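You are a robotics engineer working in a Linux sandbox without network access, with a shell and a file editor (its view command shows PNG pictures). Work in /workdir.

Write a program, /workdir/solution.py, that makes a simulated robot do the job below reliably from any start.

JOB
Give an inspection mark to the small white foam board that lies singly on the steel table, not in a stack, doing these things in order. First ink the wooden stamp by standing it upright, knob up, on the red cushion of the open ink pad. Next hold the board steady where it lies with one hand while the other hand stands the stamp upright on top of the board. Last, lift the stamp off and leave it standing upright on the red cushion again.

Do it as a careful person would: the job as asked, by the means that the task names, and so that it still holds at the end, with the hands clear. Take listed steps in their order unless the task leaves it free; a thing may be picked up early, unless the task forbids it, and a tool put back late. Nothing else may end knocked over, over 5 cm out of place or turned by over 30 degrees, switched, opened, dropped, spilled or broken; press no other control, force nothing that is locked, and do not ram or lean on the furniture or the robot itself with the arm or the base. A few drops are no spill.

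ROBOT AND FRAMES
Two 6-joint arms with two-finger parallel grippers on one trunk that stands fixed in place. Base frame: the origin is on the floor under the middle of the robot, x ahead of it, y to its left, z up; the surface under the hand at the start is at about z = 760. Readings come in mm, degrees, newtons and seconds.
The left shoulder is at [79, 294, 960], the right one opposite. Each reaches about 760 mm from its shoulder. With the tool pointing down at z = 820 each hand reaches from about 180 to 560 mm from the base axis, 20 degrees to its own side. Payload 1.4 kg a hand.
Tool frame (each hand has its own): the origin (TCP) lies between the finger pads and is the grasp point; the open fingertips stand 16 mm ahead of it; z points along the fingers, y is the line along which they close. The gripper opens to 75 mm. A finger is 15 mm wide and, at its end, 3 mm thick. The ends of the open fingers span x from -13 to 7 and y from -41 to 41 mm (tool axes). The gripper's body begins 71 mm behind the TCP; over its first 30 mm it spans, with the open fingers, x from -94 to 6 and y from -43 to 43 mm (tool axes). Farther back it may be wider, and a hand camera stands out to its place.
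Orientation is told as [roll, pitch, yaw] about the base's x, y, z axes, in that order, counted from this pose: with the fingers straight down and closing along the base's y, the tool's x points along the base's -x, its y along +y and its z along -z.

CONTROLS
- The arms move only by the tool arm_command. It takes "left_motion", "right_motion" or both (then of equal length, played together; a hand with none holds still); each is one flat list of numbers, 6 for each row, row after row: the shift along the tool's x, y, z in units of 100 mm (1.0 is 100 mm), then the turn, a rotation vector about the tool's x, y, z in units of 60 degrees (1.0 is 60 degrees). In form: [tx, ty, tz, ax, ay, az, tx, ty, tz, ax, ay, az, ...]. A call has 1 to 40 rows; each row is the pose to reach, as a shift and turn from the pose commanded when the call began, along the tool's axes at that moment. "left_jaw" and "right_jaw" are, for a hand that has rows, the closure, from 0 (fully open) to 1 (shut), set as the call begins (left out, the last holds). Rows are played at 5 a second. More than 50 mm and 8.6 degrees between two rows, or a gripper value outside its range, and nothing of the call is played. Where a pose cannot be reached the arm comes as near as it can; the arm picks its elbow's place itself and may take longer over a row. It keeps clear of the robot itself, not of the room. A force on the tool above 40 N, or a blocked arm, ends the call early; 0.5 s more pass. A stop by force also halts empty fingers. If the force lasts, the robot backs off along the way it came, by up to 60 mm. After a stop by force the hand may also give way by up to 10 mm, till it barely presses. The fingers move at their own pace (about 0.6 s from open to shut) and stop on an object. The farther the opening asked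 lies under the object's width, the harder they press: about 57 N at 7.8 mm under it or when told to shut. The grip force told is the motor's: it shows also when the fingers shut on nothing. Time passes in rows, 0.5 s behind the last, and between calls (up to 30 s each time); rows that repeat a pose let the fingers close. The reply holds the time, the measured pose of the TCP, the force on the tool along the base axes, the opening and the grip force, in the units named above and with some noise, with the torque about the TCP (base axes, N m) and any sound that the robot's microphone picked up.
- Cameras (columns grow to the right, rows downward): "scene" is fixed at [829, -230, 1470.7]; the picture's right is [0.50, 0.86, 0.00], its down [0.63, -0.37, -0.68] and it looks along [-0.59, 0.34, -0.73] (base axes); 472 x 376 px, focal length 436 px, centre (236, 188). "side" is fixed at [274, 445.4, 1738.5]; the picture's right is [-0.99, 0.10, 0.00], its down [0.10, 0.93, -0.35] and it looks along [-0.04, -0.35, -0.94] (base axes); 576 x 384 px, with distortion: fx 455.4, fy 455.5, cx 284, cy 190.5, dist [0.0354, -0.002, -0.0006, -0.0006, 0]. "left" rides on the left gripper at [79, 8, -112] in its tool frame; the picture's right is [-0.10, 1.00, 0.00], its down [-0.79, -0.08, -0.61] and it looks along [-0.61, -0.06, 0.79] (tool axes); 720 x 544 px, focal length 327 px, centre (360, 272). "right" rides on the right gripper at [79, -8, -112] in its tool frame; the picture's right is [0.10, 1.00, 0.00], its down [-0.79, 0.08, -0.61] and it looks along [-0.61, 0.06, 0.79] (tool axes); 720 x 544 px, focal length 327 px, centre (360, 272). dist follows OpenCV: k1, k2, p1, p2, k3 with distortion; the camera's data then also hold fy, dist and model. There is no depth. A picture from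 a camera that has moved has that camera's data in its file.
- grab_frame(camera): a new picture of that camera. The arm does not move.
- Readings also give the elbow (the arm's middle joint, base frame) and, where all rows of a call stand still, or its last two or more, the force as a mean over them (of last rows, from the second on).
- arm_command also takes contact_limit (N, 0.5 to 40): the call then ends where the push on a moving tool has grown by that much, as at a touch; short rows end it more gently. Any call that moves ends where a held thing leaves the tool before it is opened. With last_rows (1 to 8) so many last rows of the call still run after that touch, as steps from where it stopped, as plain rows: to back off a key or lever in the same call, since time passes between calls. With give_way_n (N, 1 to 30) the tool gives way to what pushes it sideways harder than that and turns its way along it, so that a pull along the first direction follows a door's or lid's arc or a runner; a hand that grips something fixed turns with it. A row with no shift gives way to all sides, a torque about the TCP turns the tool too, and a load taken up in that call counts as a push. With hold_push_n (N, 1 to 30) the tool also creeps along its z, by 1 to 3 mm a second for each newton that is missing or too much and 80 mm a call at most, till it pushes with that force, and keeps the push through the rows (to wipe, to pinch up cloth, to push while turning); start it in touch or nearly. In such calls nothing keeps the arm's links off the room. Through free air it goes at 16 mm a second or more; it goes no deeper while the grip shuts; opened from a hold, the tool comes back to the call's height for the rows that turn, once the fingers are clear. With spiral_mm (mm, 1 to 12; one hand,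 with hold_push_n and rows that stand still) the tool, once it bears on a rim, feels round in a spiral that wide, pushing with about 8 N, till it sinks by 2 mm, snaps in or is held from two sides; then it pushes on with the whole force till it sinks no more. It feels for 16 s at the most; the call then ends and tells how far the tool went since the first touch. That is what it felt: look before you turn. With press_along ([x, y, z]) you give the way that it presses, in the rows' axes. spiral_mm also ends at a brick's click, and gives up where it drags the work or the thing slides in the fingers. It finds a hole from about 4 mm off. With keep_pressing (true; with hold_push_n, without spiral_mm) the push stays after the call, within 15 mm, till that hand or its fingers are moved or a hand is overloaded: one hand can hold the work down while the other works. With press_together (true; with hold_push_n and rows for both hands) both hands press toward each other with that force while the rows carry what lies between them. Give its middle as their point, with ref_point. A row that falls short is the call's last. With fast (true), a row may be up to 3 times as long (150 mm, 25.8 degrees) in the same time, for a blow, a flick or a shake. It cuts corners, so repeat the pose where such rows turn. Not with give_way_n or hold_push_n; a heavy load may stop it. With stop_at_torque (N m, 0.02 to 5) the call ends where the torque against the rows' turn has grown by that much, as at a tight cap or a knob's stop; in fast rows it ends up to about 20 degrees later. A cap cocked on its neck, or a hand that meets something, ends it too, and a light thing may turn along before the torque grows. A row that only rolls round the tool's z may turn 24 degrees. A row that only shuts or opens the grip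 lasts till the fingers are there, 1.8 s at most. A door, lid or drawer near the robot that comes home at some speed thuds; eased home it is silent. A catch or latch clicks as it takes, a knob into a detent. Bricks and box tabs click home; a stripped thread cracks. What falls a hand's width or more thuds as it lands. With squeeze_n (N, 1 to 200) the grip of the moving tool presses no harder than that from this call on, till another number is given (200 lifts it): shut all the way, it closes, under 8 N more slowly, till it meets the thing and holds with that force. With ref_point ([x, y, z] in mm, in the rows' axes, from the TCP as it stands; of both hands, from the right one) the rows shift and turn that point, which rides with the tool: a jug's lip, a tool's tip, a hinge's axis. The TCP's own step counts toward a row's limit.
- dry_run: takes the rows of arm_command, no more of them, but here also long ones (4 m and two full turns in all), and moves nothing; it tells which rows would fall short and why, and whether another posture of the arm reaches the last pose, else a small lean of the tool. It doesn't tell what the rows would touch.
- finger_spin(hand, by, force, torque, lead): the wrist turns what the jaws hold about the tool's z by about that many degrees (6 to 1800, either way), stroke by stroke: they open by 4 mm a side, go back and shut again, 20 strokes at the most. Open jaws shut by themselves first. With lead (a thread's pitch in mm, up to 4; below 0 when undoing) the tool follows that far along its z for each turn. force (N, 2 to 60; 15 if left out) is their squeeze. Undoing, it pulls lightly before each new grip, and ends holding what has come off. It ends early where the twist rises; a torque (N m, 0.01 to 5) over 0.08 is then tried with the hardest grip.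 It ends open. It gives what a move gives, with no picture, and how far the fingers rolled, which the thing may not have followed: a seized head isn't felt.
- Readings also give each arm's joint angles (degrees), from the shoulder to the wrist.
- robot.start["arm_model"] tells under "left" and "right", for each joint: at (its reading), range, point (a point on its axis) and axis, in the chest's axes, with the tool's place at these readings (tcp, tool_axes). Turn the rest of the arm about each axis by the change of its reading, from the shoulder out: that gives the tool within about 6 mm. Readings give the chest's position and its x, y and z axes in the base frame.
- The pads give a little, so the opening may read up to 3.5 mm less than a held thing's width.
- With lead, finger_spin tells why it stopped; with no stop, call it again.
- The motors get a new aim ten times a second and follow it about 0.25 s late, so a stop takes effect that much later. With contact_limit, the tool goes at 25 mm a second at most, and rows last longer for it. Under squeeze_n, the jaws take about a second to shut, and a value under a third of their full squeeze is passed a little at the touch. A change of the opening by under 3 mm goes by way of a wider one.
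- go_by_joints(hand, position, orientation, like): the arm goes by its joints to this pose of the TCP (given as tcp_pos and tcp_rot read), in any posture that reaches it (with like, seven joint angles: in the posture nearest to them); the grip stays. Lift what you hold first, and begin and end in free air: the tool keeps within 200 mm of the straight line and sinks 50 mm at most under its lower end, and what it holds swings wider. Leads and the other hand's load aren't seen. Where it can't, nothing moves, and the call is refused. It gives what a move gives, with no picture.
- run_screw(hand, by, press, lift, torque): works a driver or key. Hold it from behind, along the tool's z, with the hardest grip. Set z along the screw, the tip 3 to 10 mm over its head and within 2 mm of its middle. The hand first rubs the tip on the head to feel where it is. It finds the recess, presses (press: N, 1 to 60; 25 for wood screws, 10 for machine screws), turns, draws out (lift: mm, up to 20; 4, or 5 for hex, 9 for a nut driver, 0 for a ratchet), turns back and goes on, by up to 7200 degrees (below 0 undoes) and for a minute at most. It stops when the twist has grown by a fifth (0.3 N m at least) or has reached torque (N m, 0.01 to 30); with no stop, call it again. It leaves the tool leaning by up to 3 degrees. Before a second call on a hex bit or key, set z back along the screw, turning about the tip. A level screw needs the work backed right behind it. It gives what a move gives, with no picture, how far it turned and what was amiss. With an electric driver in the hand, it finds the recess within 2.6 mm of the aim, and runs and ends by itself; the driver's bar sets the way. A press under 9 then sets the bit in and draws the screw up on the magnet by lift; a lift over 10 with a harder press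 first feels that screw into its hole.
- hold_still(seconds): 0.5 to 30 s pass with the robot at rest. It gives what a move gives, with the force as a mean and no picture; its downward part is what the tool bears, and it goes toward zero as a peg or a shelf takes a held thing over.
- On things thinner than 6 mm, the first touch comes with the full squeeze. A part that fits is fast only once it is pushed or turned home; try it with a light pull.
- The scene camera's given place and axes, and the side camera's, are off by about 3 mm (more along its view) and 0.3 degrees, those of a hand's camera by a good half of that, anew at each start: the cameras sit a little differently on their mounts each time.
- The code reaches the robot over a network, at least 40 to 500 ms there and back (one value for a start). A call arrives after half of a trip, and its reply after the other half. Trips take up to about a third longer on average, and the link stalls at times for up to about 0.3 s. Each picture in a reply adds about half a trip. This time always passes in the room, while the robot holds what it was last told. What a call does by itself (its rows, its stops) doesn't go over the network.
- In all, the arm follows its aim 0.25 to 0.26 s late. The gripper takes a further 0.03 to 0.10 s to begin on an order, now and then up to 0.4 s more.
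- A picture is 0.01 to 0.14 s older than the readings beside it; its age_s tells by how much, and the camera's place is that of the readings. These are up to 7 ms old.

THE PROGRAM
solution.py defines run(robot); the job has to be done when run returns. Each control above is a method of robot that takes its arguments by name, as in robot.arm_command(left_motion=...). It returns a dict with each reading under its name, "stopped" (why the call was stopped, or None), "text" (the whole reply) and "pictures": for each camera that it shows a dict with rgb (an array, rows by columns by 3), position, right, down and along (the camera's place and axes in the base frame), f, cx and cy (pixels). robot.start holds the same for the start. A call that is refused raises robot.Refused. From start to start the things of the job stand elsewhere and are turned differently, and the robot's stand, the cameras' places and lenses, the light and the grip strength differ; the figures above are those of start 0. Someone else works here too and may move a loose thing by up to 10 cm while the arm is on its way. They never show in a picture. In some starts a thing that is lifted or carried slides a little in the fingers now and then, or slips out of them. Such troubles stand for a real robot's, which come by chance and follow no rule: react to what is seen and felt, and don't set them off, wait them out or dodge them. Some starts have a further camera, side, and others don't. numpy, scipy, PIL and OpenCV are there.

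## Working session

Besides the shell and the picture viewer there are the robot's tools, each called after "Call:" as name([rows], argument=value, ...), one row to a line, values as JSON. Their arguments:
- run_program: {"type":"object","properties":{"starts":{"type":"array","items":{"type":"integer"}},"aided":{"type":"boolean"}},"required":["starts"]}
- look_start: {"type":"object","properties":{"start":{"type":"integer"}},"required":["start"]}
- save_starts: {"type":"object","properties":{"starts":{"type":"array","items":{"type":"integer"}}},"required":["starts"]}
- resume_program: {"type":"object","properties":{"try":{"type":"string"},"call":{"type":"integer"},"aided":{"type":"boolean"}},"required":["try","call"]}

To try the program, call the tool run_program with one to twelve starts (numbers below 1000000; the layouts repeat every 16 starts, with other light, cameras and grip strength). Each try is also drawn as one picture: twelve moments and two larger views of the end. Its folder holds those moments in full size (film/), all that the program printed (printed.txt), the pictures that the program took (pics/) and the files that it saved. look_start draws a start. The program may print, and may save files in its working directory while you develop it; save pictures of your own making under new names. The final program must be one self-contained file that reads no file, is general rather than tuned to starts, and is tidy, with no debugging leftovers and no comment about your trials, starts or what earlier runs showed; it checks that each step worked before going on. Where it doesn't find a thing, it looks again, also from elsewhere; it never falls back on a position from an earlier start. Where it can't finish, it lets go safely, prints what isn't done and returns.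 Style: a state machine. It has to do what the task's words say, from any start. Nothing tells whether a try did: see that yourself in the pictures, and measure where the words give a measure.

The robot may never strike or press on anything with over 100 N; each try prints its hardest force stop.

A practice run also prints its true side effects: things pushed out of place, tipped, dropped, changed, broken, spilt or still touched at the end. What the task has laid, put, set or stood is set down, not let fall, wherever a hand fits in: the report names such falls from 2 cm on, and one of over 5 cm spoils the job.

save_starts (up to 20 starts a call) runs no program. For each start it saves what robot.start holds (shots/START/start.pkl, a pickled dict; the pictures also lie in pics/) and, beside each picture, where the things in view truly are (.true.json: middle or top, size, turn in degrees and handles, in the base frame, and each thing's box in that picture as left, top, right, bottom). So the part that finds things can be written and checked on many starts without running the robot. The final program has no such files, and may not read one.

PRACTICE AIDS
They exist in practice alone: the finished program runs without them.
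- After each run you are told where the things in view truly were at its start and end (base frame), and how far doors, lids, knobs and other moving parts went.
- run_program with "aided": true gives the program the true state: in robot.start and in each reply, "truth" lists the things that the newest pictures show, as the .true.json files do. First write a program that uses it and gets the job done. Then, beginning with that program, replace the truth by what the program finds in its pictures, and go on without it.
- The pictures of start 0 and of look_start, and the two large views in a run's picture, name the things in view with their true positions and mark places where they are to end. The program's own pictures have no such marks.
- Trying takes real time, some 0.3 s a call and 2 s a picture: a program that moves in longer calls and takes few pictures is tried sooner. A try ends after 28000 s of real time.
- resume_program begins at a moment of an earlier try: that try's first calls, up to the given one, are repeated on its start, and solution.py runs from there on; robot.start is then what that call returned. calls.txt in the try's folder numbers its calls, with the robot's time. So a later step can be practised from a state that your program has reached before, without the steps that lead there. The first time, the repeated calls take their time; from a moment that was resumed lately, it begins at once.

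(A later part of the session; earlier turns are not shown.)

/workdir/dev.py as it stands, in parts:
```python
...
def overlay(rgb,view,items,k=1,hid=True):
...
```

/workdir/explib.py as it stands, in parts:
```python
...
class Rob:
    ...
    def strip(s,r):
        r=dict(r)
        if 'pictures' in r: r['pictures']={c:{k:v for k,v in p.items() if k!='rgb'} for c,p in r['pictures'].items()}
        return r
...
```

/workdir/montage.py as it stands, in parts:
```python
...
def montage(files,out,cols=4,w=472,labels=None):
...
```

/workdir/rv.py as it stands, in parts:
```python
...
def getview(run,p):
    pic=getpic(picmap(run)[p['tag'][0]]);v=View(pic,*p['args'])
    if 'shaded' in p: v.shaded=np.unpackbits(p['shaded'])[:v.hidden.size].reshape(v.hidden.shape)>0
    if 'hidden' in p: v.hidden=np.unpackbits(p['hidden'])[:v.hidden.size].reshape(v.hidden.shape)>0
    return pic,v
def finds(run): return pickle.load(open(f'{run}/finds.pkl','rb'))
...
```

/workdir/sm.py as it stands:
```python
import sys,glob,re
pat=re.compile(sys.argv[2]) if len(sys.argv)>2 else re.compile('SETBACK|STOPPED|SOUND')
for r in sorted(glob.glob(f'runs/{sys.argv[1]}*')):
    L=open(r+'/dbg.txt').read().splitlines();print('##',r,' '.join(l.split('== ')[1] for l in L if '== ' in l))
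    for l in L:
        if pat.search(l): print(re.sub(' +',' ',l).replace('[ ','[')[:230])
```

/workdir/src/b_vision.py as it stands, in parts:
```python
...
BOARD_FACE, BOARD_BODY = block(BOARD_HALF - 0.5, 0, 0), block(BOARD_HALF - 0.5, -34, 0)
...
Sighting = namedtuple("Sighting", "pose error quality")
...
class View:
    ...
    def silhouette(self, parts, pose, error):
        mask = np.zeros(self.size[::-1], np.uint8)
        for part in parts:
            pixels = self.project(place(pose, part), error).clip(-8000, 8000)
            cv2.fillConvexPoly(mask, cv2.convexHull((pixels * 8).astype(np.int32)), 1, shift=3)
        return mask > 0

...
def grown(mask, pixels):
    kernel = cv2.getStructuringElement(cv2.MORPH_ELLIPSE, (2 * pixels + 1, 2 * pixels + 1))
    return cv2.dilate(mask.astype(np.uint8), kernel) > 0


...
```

```bash
cd /workdir && sed -n '47,56p' runs/013_start14/calls.txt | cut -c1-250; python sm.py 013_start14 . | sed -n '/SETBACK/,/== fetch/p' | head -12; python sm.py 013_start14 . | tail -22; python sm.py 013_start11 . | sed -n '/== hold/,/== mark/p'; ls runs/013_start14
```

```text
47 95.8 s arm_command
48 95.9 s grab_frame
49 97.3 s hold_still
50 98.6 s arm_command
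51 99.7 s arm_command
52 100.7 s arm_command
53 101.8 s arm_command
54 104.6 s arm_command
55 104.7 s grab_frame
56 106.0 s arm_command
[53 t 102] !! SETBACK mark the left hand does not get to its place
[53 t 102] == recover
[55 t 105] held (55, 'left') q0.87 [415.3 -87.4 783.4] yaw 90 lean 1.3 d [0.1 1.4 0.2 0.6 -0.5 0.5] | true [423.0, -72.0, 816.0] yaw 92.0 tilt 5 foot 775.0
[59 t 109] l settle [0.0 -1.1 -0.5 -0.3 -0.1 -0.1]
[60 t 111] l touch_down [-0.3 -1.5 5.1 -0.6 -0.1 -0.2] F [-2.6, 1.9, 5.4]
[61 t 111] held (61, 'left') q0.86 [414.7 -91.9 765.4] yaw 90 lean 0.4 d [-0.1 0.2 0.3 0.2 0.1 -0.0] | true [422.0, -76.0, 800.0] yaw 91.0 tilt 3 foot 760.0
[63 t 116] l set_opening 62.0 61.5 0.1
[64 t 116] held (64, 'left') q0.90 [415.0 -92.8 765.2] yaw 90 lean 3.4 d [0.1 -0.2 -1.9 -2.7 0.8 0.1] | true [423.0, -74.0, 798.0] yaw 91.0 tilt 0 foot 760.0
[64 t 116] == survey
[64 t 116] l set_opening 62.0 61.5 0.1
[66 t 125] l travel [3.1 1.3 6.0 0.1 -1.3 0.0] q [20.0 -6.0 104.0 68.0 -2.0 5.0]
[69 t 136] r travel [0.3 -0.4 2.8 -0.2 -0.8 0.2] q [-21.0 -3.0 104.0 71.0 3.0 -5.0]
[126 t 243] held (126, 'left') q0.80 [530.4 -81.6 783.2] yaw 81 lean 2.8 d [0.2 2.0 -0.3 -2.9 0.2 0.9] | true [530.0, -69.0, 820.0] yaw 81.0 tilt 0 foot 781.0
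[127 t 246] r bearing [-1.42, -0.34, 6.16]
[129 t 248] l settle [0.0 0.1 0.3 -0.1 -0.1 0.0]
[130 t 251] l set_opening 0 26.1 34.9
[132 t 253] held (132, 'left') q0.85 [530.0 -82.3 806.2] yaw 80 lean 5.1 d [0.6 0.6 3.3 -4.5 -1.6 -0.4] | true [529.0, -69.0, 842.0] yaw 82.0 tilt 1 foot 803.0
[132 t 253] == put_back
[134 t 260] held (134, 'left') q0.86 [265.9 210.4 794.4] yaw 102 lean 1.5 d [-0.9 1.2 0.5 1.1 0.6 0.2] | true [262.0, 211.0, 834.0] yaw 103.0 tilt 2 foot 794.0
[134 t 260] find (134, 'left') pad q0.77 [266.1 209.1 773.9] yaw 102 lean 0.0 err [3.0 8.3 -9.3 0.5 4.7 1.4] 0.2s | true [262.0, 212.0, 774.0] yaw -78.0 tilt None foot 0
[137 t 263] l settle [1.0 -0.3 1.5 -0.1 -0.4 -0.1]
[138 t 266] l touch_down [3.2 -2.0 0.0 -0.8 -0.5 0.0] F [-3.5, 1.4, 7.3]
[139 t 266] held (139, 'left') q0.87 [269.2 207.4 774.0] yaw 102 lean 0.3 d [-0.7 1.1 0.2 1.1 0.7 -0.1] | true [266.0, 208.0, 812.0] yaw 102.0 tilt 0 foot 774.0
[141 t 270] l set_opening 62.0 62.0 0.1
[142 t 270] held (142, 'left') q0.90 [269.8 207.3 774.7] yaw 102 lean 0.4 d [0.3 0.9 0.1 0.0 0.1 0.4] | true [266.0, 208.0, 812.0] yaw 102.0 tilt 0 foot 774.0
[142 t 270] == survey
[142 t 270] l set_opening 62.0 62.0 0.1
[144 t 278] l travel [1.6 1.0 3.4 0.1 -0.9 -0.0] q [20.0 -7.0 106.0 68.0 -3.0 6.0]
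[147 t 288] r travel [-0.4 -0.3 3.7 0.1 -0.5 0.0] q [-22.0 -2.0 103.0 71.0 3.0 -5.0]
[149 t 288] find (148, 'scene') board q0.99 [535.8 -107.6 794.2] yaw 80 lean 0.2 err 0.1s | true [532.0, -106.0, 777.0] yaw -100.0 tilt 0 foot 760.0
[149 t 288] find (148, 'scene') pad q0.71 [269.2 207.4 773.9] yaw 102 lean 0.1 err 0.1s | true [265.0, 209.0, 774.0] yaw -78.0 tilt None foot 0
[149 t 288] find (149, 'side') pad q0.93 [267.5 209.2 773.9] yaw 102 lean 0.0 err 0.1s | true [265.0, 209.0, 774.0] yaw -78.0 tilt None foot 0
[149 t 288] find (148, 'scene') stamp q0.77 [272.0 205.5 774.0] yaw 102 lean 0.0 err 0.7s | true [266.0, 208.0, 812.0] yaw 102.0 tilt 0 foot 774.0
[149 t 288] find (149, 'side') stamp q0.96 [266.8 208.6 774.0] yaw 102 lean 0.1 err 0.1s | true [266.0, 208.0, 812.0] yaw 102.0 tilt 0 foot 774.0
[25 t 45] == hold
[27 t 54] l travel [-1.5 1.3 1.8 0.3 0.1 -0.4] q [22.0 -3.0 105.0 68.0 -3.0 5.0]
[27 t 54] r set_opening 75.0 75.1 0.1
[28 t 58] r travel [1.3 1.4 1.2 0.4 -0.5 -0.2] q [33.0 46.0 58.0 66.0 -2.0 13.0]
[29 t 58] find (29, 'right') board q0.79 [419.8 6.9 794.2] yaw 153 lean 0.4 err [2.1 2.2 -5.9 -4.1 4.6 0.7] 0.2s | true [421.0, 15.0, 777.0] yaw -25.0 tilt 0 foot 760.0
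[30 t 63] r set_opening 0 0.0 29.7
[32 t 65] find (32, 'right') board q0.80 [416.8 7.9 794.1] yaw 151 lean 0.1 err [3.8 1.6 -3.7 -4.6 7.9 2.4] 0.2s | true [421.0, 15.0, 777.0] yaw -25.0 tilt 0 foot 760.0
[34 t 68] r settle [0.2 -1.3 0.1 -0.0 0.4 -0.2]
[36 t 70] r bearing [0.5, -0.09, 1.4]
[37 t 72] !! SETBACK hold the fingertips do not bear on the board
[37 t 72] == recover
[37 t 72] == survey
[40 t 80] r travel [-0.5 0.9 1.4 -0.3 0.0 0.2] q [-25.0 -7.0 108.0 65.0 8.0 -7.0]
[42 t 80] find (41, 'scene') board q0.99 [423.7 10.7 794.2] yaw 155 lean 0.0 err 0.1s | true [421.0, 15.0, 777.0] yaw -25.0 tilt 0 foot 760.0
[42 t 80] find (41, 'scene') pad q0.91 [389.8 249.0 773.6] yaw 142 lean 0.0 err 0.1s | true [390.0, 252.0, 774.0] yaw -38.0 tilt None foot 0
[42 t 80] find (41, 'scene') stamp q0.94 [396.0 250.0 774.0] yaw 141 lean 0.1 err 0.1s | true [394.0, 255.0, 812.0] yaw 142.0 tilt 0 foot 774.0
[42 t 80] == hold
[43 t 89] r set_opening 75.0 74.9 0.1
[45 t 100] r travel [0.2 1.5 0.6 1.0 0.2 -0.7] q [74.0 38.0 94.0 51.0 -45.0 -73.0]
[46 t 100] find (46, 'right') board q0.98 [419.7 19.5 794.3] yaw 153 lean 0.4 err [6.0 -3.4 -8.7 -3.8 3.4 -1.1] 0.2s | true [421.0, 15.0, 777.0] yaw -25.0 tilt 0 foot 760.0
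[47 t 105] r set_opening 0 0.0 30.0
[49 t 107] find (49, 'right') board q0.84 [420.8 19.9 794.3] yaw 153 lean 0.0 err [5.4 -3.6 -8.3 -3.7 3.5 -0.8] 0.3s | true [421.0, 15.0, 777.0] yaw -25.0 tilt 0 foot 760.0
[51 t 109] r settle [1.2 -0.0 0.2 -0.4 -0.0 0.1]
[53 t 112] r bearing [-0.09, -1.74, 2.11]
[55 t 116] r bearing [-1.83, -2.78, 7.88]
[55 t 116] == mark
calls.txt
dbg.txt
film
film.png
finds.pkl
pics
printed.txt
solution.py
```

```bash
cd /workdir && python - <<'E'
from rv import *
ims=[]
for run,cs in (('runs/013_start11',[29,32,49]),('runs/012_start3',[28]),('runs/012_start0',[53]),('runs/013_start14',[48])):
    P=finds(run)
    for c in cs:
        ps=[p for p in P if p['tag'][0]==c];pic,v=getview(run,ps[-1])
        ims.append(overlay(pic['rgb'],v,[(p['name'],Sighting(*p['result'])) for p in ps]))
montage(ims,'view/m.png',3,660)
E
python - <<'E'
import glob,re
for r in sorted(glob.glob('/workdir/runs/01[23]*')):
    for l in open(r+'/dbg.txt'):
        if 'find' in l and 'board' in l and ("'left'" in l or "'right'" in l): print(r[-11:],re.sub(' +',' ',l)[12:170].strip())
E
```

```text
/012_start0 find (46, 'right') board q0.97 [440.3 -57.7 794.4] yaw 117 lean 0.2 err [ 1.9 -2.3 -1.9 -2.4 0.9 -2.9] 0.1s | true [443.0, -60.0, 777.0] yaw 117.0 tilt 0 foot
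/012_start0 find (49, 'right') board q0.75 [ 416.1 23.0 794.1] yaw 115 lean 0.2 err [ 1.9 -2.3 -4.1 -4.4 6.2 -2.9] 0.3s | true [432.0, 29.0, 777.0] yaw 116.0 tilt 0 foot
/012_start0 find (53, 'right') board q0.94 [ 421.2 25.9 794.0] yaw 117 lean 0.2 err [-1.0 -3.9 -3.5 -4.1 4.9 -1.4] 0.1s | true [432.0, 29.0, 777.0] yaw 116.0 tilt 0 foot
/012_start0 find (56, 'right') board q0.92 [ 422.8 28.9 794.1] yaw 117 lean 0.1 err [-1.9 -5.5 -4.9 -3.8 3.3 -1.3] 0.1s | true [432.0, 29.0, 777.0] yaw 116.0 tilt 0 foot
/012_start1 ind (27, 'right') board q1.00 [ 533.5 87.5 794.1] yaw 17 lean 0.1 err [ 0.5 0.8 -1.3 0.5 -1.3 1.7] 0.1s | true [531.0, 86.0, 777.0] yaw -162.0 tilt 0 foot 760
/012_start1 ind (30, 'right') board q0.95 [ 532.8 87.8 794.1] yaw 17 lean 0.0 err [ 1.0 0.6 -2.1 0.5 -1.4 1.5] 0.1s | true [531.0, 86.0, 777.0] yaw -162.0 tilt 0 foot 760
/012_start2 ind (29, 'right') board q0.95 [ 499.7 17.4 794.1] yaw 95 lean 0.3 err [ 0.4 -0.8 -7.1 -3.3 0.9 -0.2] 0.1s | true [501.0, 18.0, 777.0] yaw 95.0 tilt 0 foot 760
/012_start2 ind (32, 'right') board q0.96 [ 499.6 18.0 794.2] yaw 95 lean 0.1 err [ 0.5 -1.1 -8.5 -3.2 0.9 -0.4] 0.1s | true [501.0, 18.0, 777.0] yaw 95.0 tilt 0 foot 760
/012_start3 ind (28, 'right') board q0.82 [554.2 -9.2 794.1] yaw 167 lean 0.4 err [ 0.0 -3.4 -3.1 0.3 4.4 -1.4] 0.4s | true [555.0, -12.0, 777.0] yaw -15.0 tilt 0 foot 76
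/012_start3 ind (31, 'right') board q0.75 [ 468.3 23.4 794.0] yaw 167 lean 0.1 err [ 0.0 -3.4 -4.2 0.2 4.7 -1.4] 0.2s | true [469.0, 21.0, 777.0] yaw -14.0 tilt 0 foot 76
/012_start3 ind (36, 'right') board q1.00 [ 464.8 22.7 794.0] yaw 166 lean 0.1 err [ 2.0 -3.1 -3.5 0.3 4.9 -2.2] 0.2s | true [469.0, 21.0, 777.0] yaw -14.0 tilt 0 foot 76
/012_start3 ind (39, 'right') board q0.95 [ 463.7 24.9 794.0] yaw 166 lean 0.0 err [ 2.6 -4.3 -2.7 -0.1 4.8 -2.3] 0.1s | true [469.0, 21.0, 777.0] yaw -14.0 tilt 0 foot 7
/012_start4 ind (27, 'right') board q0.99 [ 599.4 13.7 794.1] yaw 57 lean 0.1 err [-2.4 0.7 -0.2 -1.7 -1.4 -0.2] 0.1s | true [601.0, 16.0, 777.0] yaw 56.0 tilt 0 foot 760
/012_start4 ind (30, 'right') board q0.68 [ 599.3 15.2 794.1] yaw 57 lean 0.0 err [-2.3 -0.1 -0.7 -1.8 -1.5 -0.4] 0.2s | true [601.0, 16.0, 777.0] yaw 56.0 tilt 0 foot 76
/012_start5 ind (29, 'right') board q0.97 [478.2 -55.6 794.0] yaw 40 lean 0.0 err [ 3.0 0.9 -3.2 -0.9 -3.2 -0.5] 0.1s | true [475.0, -54.0, 777.0] yaw 41.0 tilt 0 foot 76
/012_start5 ind (32, 'right') board q0.96 [478.3 -55.7 794.0] yaw 40 lean 0.0 err [ 3.0 1.0 -3.7 -0.8 -3.2 -0.4] 0.1s | true [475.0, -54.0, 777.0] yaw 41.0 tilt 0 foot 76
013_start10 ind (28, 'left') board q0.99 [ 573.0 45.1 794.1] yaw 12 lean 0.3 err [ 0.4 -0.2 -4.2 0.5 3.4 1.2] 0.1s | true [571.0, 50.0, 777.0] yaw -167.0 tilt 0 foot 760.
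013_start10 ind (31, 'left') board q0.96 [ 572.4 43.8 794.1] yaw 12 lean 0.0 err [ 0.7 0.5 -4.9 0.6 3.6 1.1] 0.1s | true [571.0, 50.0, 777.0] yaw -167.0 tilt 0 foot 760.0
013_start11 ind (29, 'right') board q0.79 [ 419.8 6.9 794.2] yaw 153 lean 0.4 err [ 2.1 2.2 -5.9 -4.1 4.6 0.7] 0.2s | true [421.0, 15.0, 777.0] yaw -25.0 tilt 0 foot 760.
013_start11 ind (32, 'right') board q0.80 [ 416.8 7.9 794.1] yaw 151 lean 0.1 err [ 3.8 1.6 -3.7 -4.6 7.9 2.4] 0.2s | true [421.0, 15.0, 777.0] yaw -25.0 tilt 0 foot 760.
013_start11 find (46, 'right') board q0.98 [ 419.7 19.5 794.3] yaw 153 lean 0.4 err [ 6.0 -3.4 -8.7 -3.8 3.4 -1.1] 0.2s | true [421.0, 15.0, 777.0] yaw -25.0 tilt 0 foot
013_start11 find (49, 'right') board q0.84 [ 420.8 19.9 794.3] yaw 153 lean 0.0 err [ 5.4 -3.6 -8.3 -3.7 3.5 -0.8] 0.3s | true [421.0, 15.0, 777.0] yaw -25.0 tilt 0 foot
013_start12 ind (28, 'right') board q0.95 [440.9 -51.6 793.9] yaw 139 lean 0.2 err [ 2.7 -3.2 3.4 1.6 3.7 -2.8] 0.1s | true [446.0, -55.0, 777.0] yaw 139.0 tilt 0 foot 76
013_start12 ind (31, 'right') board q0.92 [440.7 -50.6 794.0] yaw 139 lean 0.0 err [ 2.8 -3.8 3.2 1.1 4.1 -2.7] 0.1s | true [446.0, -55.0, 777.0] yaw 139.0 tilt 0 foot 76
013_start13 ind (27, 'right') board q0.87 [ 551.3 0.0 794.0] yaw 139 lean 0.2 err [ 0.6 -0.3 -3.5 -1.4 1.3 -0.3] 0.2s | true [550.0, -4.0, 777.0] yaw 140.0 tilt 0 foot 76
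013_start13 ind (30, 'right') board q0.86 [ 550.7 0.6 794.1] yaw 139 lean 0.1 err [ 1.0 -0.6 -5.1 -1.5 1.3 -0.3] 0.2s | true [550.0, -4.0, 777.0] yaw 140.0 tilt 0 foot 76
013_start14 ind (27, 'right') board q0.99 [ 536.6 -111.4 794.1] yaw 80 lean 0.1 err [ 4.5 -2.7 -3.5 -2.0 0.4 1.1] 0.1s | true [531.0, -106.0, 777.0] yaw -100.0 tilt 0 foo
013_start14 ind (30, 'right') board q0.91 [ 535.8 -109.5 794.1] yaw 80 lean 0.0 err [ 4.9 -3.8 -3.5 -2.2 0.3 0.9] 0.1s | true [531.0, -106.0, 777.0] yaw -100.0 tilt 0 foo
013_start14 find (95, 'right') board q1.00 [ 535.9 -108.6 794.1] yaw 80 lean 0.0 err [ 4.4 -3.2 -3.7 -2.1 0.4 1.2] 0.1s | true [531.0, -106.0, 777.0] yaw -100.0 tilt 0 fo
013_start14 find (98, 'right') board q0.90 [ 535.6 -108.5 794.1] yaw 80 lean 0.0 err [ 4.6 -3.2 -3.1 -2.2 0.3 1.2] 0.1s | true [531.0, -106.0, 777.0] yaw -100.0 tilt 0 fo
013_start15 ind (30, 'right') board q0.92 [ 494.0 -131.4 794.1] yaw 73 lean 0.2 err [ 3.0 -0.9 -3.7 -0.7 -1.4 1.7] 0.3s | true [496.0, -132.0, 777.0] yaw -104.0 tilt 0 fo
013_start15 ind (33, 'right') board q0.82 [ 494.5 -133.7 794.1] yaw 73 lean 0.0 err [ 2.7 0.3 -4.1 0.0 -1.3 1.9] 0.3s | true [496.0, -132.0, 777.0] yaw -104.0 tilt 0 foot
013_start16 ind (29, 'right') board q0.98 [442.4 -56.4 794.0] yaw 118 lean 0.2 err [ 2.0 0.1 0.0 -1.9 0.8 -2.8] 0.1s | true [443.0, -60.0, 777.0] yaw 117.0 tilt 0 foot 76
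013_start16 ind (32, 'right') board q0.91 [ 474.8 23.2 794.0] yaw 116 lean 0.0 err [ 2.0 0.1 -0.0 -2.1 0.7 -2.8] 0.1s | true [476.0, 21.0, 777.0] yaw 115.0 tilt 0 foot 76
013_start16 ind (36, 'right') board q1.00 [ 474.8 24.6 794.0] yaw 116 lean 0.1 err [ 2.0 -0.7 -1.3 -2.6 1.6 -2.6] 0.1s | true [476.0, 21.0, 777.0] yaw 115.0 tilt 0 foot 7
013_start16 ind (39, 'right') board q0.94 [ 475.0 25.5 794.0] yaw 116 lean 0.0 err [ 1.9 -1.2 -1.1 -2.5 1.5 -2.6] 0.1s | true [476.0, 21.0, 777.0] yaw 115.0 tilt 0 foot 7
/013_start7 ind (29, 'right') board q0.93 [ 366.1 59.6 794.2] yaw 105 lean 0.3 err [ 2.2 0.8 -4.1 3.1 1.4 -1.7] 0.1s | true [368.0, 63.0, 777.0] yaw -75.0 tilt 0 foot 760
/013_start7 ind (32, 'right') board q0.81 [364.4 -27.6 793.9] yaw 104 lean 0.1 err [ 2.2 0.8 0.4 2.4 -0.0 -1.7] 0.2s | true [359.0, -24.0, 777.0] yaw -76.0 tilt 0 foot 76
/013_start7 ind (36, 'right') board q0.98 [364.8 -28.6 793.9] yaw 104 lean 0.0 err [ 2.0 1.4 -0.9 1.9 -1.5 -2.0] 0.1s | true [359.0, -24.0, 777.0] yaw -76.0 tilt 0 foot 7
/013_start7 ind (39, 'right') board q0.97 [364.8 -28.5 793.9] yaw 104 lean 0.0 err [ 2.0 1.3 -0.5 1.8 -1.7 -2.0] 0.1s | true [359.0, -24.0, 777.0] yaw -76.0 tilt 0 foot 7
/013_start8 ind (28, 'right') board q0.97 [ 449.2 25.7 794.3] yaw 171 lean 0.2 err [-1.1 -1.2 -4.8 -1.7 -1.4 2.0] 0.1s | true [449.0, 26.0, 777.0] yaw 171.0 tilt 0 foot 7
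/013_start8 ind (31, 'right') board q0.96 [ 448.5 26.2 794.3] yaw 171 lean 0.1 err [-0.7 -1.5 -6.9 -1.5 -1.2 2.0] 0.1s | true [449.0, 26.0, 777.0] yaw 171.0 tilt 0 foot 7
/013_start9 ind (31, 'right') board q1.00 [534.3 -34.8 794.0] yaw 147 lean 0.2 err [-1.1 0.1 1.6 -0.7 -3.3 2.1] 0.1s | true [536.0, -35.0, 777.0] yaw 147.0 tilt 0 foot 76
/013_start9 ind (34, 'right') board q0.78 [534.5 -34.3 794.0] yaw 147 lean 0.0 err [-1.2 -0.2 1.9 -0.7 -3.6 2.2] 0.2s | true [536.0, -35.0, 777.0] yaw 147.0 tilt 0 foot 7
```

View /workdir/view/m.png

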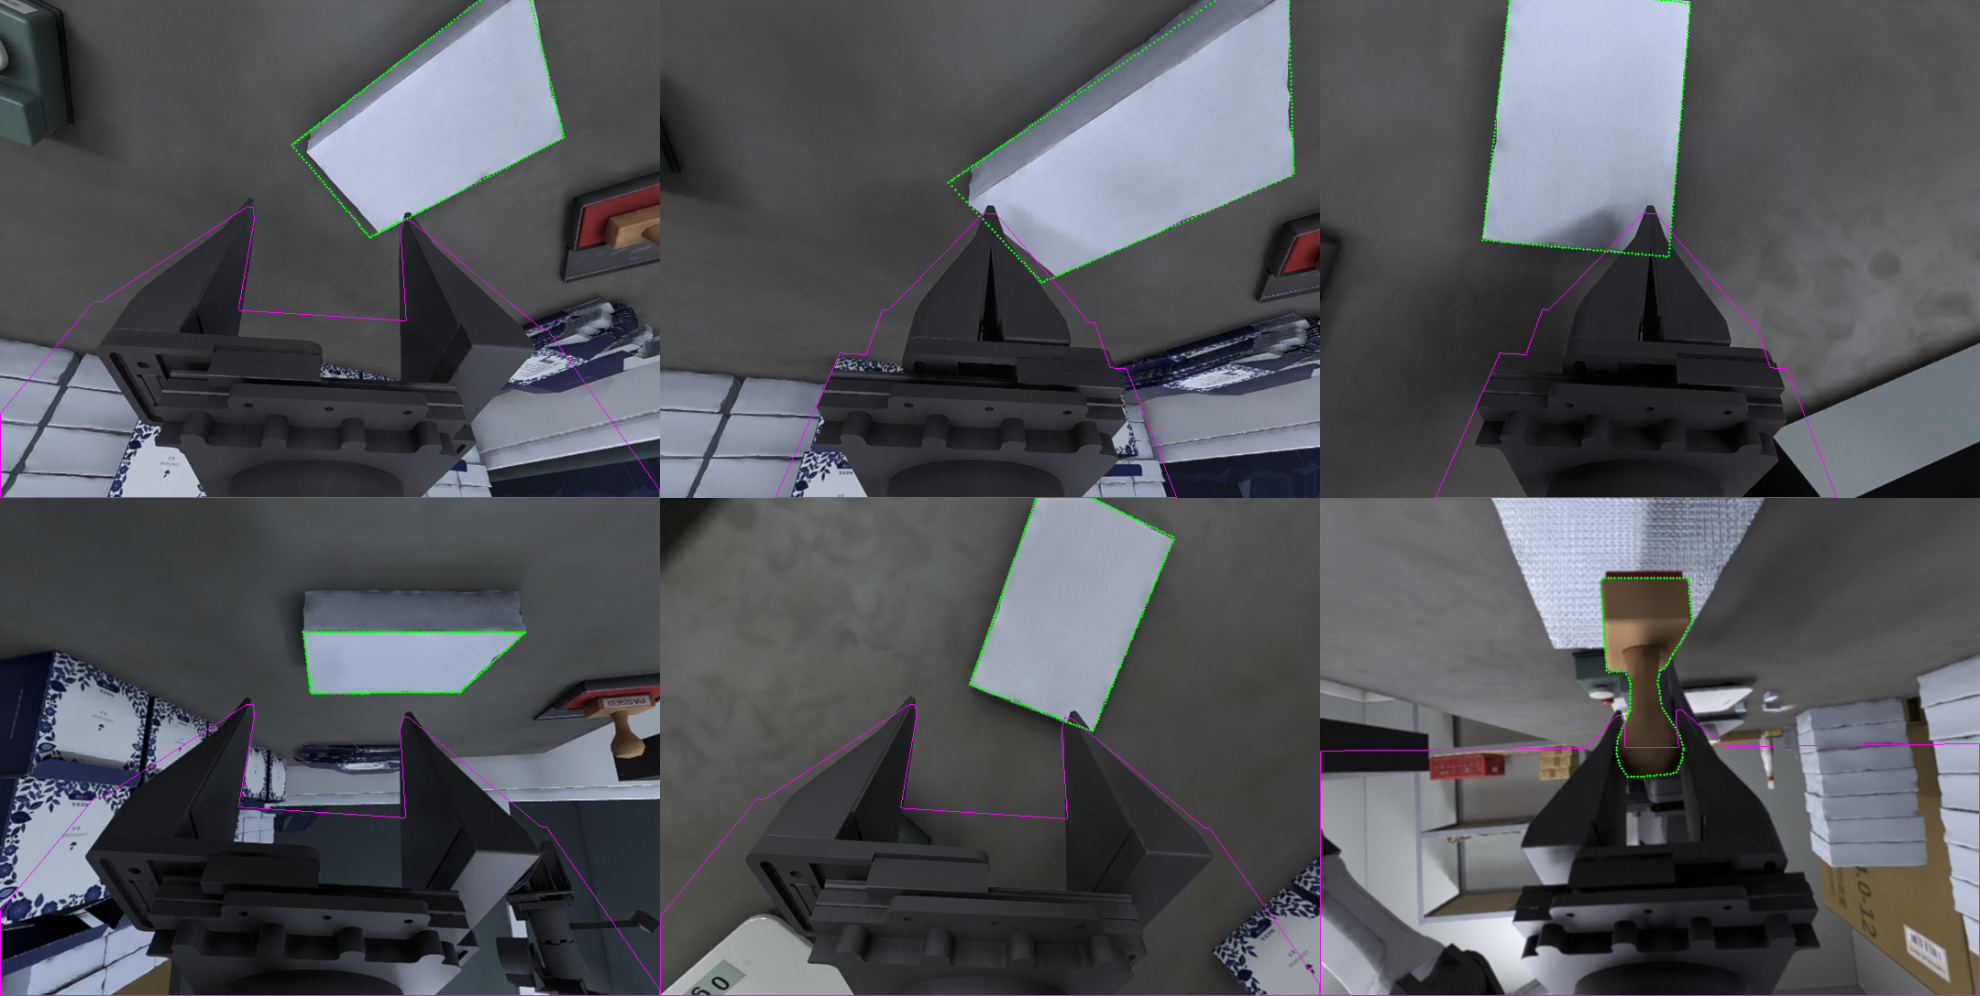

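```bash
cd /workdir && python - <<'E'
from rv import *
# brightness of top and sides, from hand views with a good fit (unpressed) 
for run in sorted(glob.glob('runs/01[23]*')):
    for p in finds(run):
        if p['kind']=='find' and p['name']=='board' and p['result'][2]>0.8 and (p['args'][1] is not None or p['tag'][0]<8):
            pic,v=getview(run,p);T,e,q=p['result']
            face=v.silhouette([BOARD_FACE],T,e);body=v.silhouette([BOARD_BODY],T,e)
            top=~grown(~face,2)&~v.shaded;side=~grown(~(body&~face),2)&~v.shaded
            s=v.signals['board']*2
            if side.sum()>60: print(run[-8:],p['tag'],'top',np.percentile(s[top],[3,20,50,90]),'side',np.percentile(s[side],[10,50,90]),'ratio %.2f'%(np.percentile(s[side],90)/np.median(s[top])),side.sum())
E
```

```text
2_start0 (5, 'scene') top [ 2.1  2.2  2.2  2.3] side [ 0.6  0.7  0.8] ratio 0.36 287
2_start0 (46, 'right') top [ 2.4  2.4  2.5  2.6] side [ 1.5  1.6  1.7] ratio 0.69 1726
2_start1 (5, 'scene') top [ 2.3  2.3  2.3  2.3] side [ 0.6  0.7  0.7] ratio 0.31 294
2_start1 (27, 'right') top [ 2.6  2.7  2.8  2.9] side [ 0.6  0.7  0.8] ratio 0.29 947
2_start2 (5, 'scene') top [ 2.4  2.5  2.6  2.7] side [ 0.6  0.8  1.0] ratio 0.39 1055
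2_start2 (29, 'right') top [ 2.4  2.6  2.6  2.7] side [ 0.7  0.9  1.0] ratio 0.40 627
2_start3 (5, 'scene') top [ 2.2  2.2  2.2  2.3] side [ 0.6  0.7  0.7] ratio 0.34 85
2_start3 (28, 'right') top [ 3.2  3.3  3.4  3.5] side [ 1.4  1.8  2.0] ratio 0.58 10112
2_start3 (36, 'right') top [ 2.9  3.0  3.0  3.0] side [ 1.4  1.5  1.6] ratio 0.53 803
2_start4 (5, 'scene') top [ 2.1  2.2  2.2  2.2] side [ 0.6  0.7  0.8] ratio 0.37 308
2_start4 (27, 'right') top [ 2.5  2.8  2.9  3.1] side [ 1.6  2.0  2.4] ratio 0.82 9209
2_start5 (5, 'scene') top [ 2.2  2.3  2.3  2.3] side [ 0.5  0.7  0.8] ratio 0.33 588
2_start5 (29, 'right') top [ 2.6  2.7  2.7  2.9] side [ 1.7  1.9  2.0] ratio 0.73 1049
2_start5 (32, 'right') top [ 2.4  2.5  2.6  2.7] side [ 1.6  1.8  2.0] ratio 0.75 2610
_start10 (5, 'scene') top [ 2.3  2.3  2.3  2.4] side [ 0.7  0.8  0.9] ratio 0.39 327
_start10 (28, 'left') top [ 2.4  2.5  2.6  2.7] side [ 0.7  1.1  1.2] ratio 0.45 13055
_start10 (31, 'left') top [ 2.3  2.5  2.5  2.6] side [ 0.7  1.0  1.2] ratio 0.46 28205
_start11 (5, 'scene') top [ 2.2  2.2  2.2  2.3] side [ 0.5  0.6  0.7] ratio 0.30 235
_start11 (32, 'right') top [ 1.6  2.2  2.5  2.7] side [ 0.7  0.8  1.1] ratio 0.44 7407
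_start11 (46, 'right') top [ 2.2  2.5  2.7  2.9] side [ 0.7  0.9  1.1] ratio 0.40 483
_start12 (5, 'scene') top [ 2.1  2.2  2.2  2.3] side [ 0.7  0.8  0.9] ratio 0.42 166
_start12 (28, 'right') top [ 2.5  2.6  2.6  2.7] side [ 0.6  0.8  0.9] ratio 0.35 831
_start13 (5, 'scene') top [ 2.4  2.4  2.4  2.4] side [ 0.7  0.9  1.0] ratio 0.43 1256
_start13 (27, 'right') top [ 3.0  3.1  3.1  3.2] side [ 0.8  1.9  2.2] ratio 0.70 8154
_start13 (30, 'right') top [ 2.9  3.2  3.3  3.3] side [ 0.9  2.0  2.3] ratio 0.70 14856
_start14 (5, 'scene') top [ 2.1  2.2  2.2  2.2] side [ 0.5  0.7  0.8] ratio 0.38 866
_start14 (27, 'right') top [ 2.6  2.8  2.8  2.9] side [ 1.1  1.4  1.5] ratio 0.54 6191
_start14 (30, 'right') top [ 3.0  3.2  3.3  3.3] side [ 1.3  1.7  1.8] ratio 0.55 10977
_start14 (95, 'right') top [ 2.5  2.7  2.7  2.8] side [ 1.0  1.4  1.5] ratio 0.54 5872
_start14 (98, 'right') top [ 2.5  3.0  3.1  3.2] side [ 1.2  1.6  1.7] ratio 0.56 11440
_start15 (5, 'scene') top [ 2.1  2.2  2.2  2.2] side [ 0.5  0.7  0.9] ratio 0.40 884
_start15 (30, 'right') top [ 2.3  2.9  3.0  3.1] side [ 0.8  1.0  1.5] ratio 0.51 586
_start15 (33, 'right') top [ 1.9  2.8  2.9  3.0] side [ 0.8  0.9  1.2] ratio 0.40 2451
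_start16 (29, 'right') top [ 2.0  2.1  2.1  2.2] side [ 1.2  1.4  1.5] ratio 0.68 1860
_start16 (32, 'right') top [ 2.2  2.2  2.3  2.4] side [ 1.3  1.5  1.6] ratio 0.72 9239
_start16 (36, 'right') top [ 2.2  2.2  2.3  2.4] side [ 1.3  1.4  1.6] ratio 0.69 2268
_start16 (39, 'right') top [ 2.2  2.3  2.4  2.5] side [ 1.4  1.6  1.7] ratio 0.72 6491
3_start7 (3, 'scene') top [ 2.3  2.3  2.3  2.4] side [ 0.7  1.0  1.1] ratio 0.49 818
3_start7 (29, 'right') top [ 2.1  2.7  2.8  2.9] side [ 0.8  0.8  1.3] ratio 0.46 576
3_start7 (39, 'right') top [ 2.8  3.0  3.1  3.2] side [ 1.4  1.5  1.7] ratio 0.54 1317
3_start8 (5, 'scene') top [ 2.2  2.3  2.4  2.5] side [ 0.5  0.7  0.9] ratio 0.36 1246
3_start8 (28, 'right') top [ 2.7  2.7  2.8  2.9] side [ 1.2  1.2  1.3] ratio 0.47 1156
3_start9 (5, 'scene') top [ 2.1  2.2  2.2  2.3] side [ 0.5  0.7  0.7] ratio 0.34 106
3_start9 (31, 'right') top [ 2.7  2.9  2.9  3.0] side [ 1.2  1.9  2.0] ratio 0.69 8843
```

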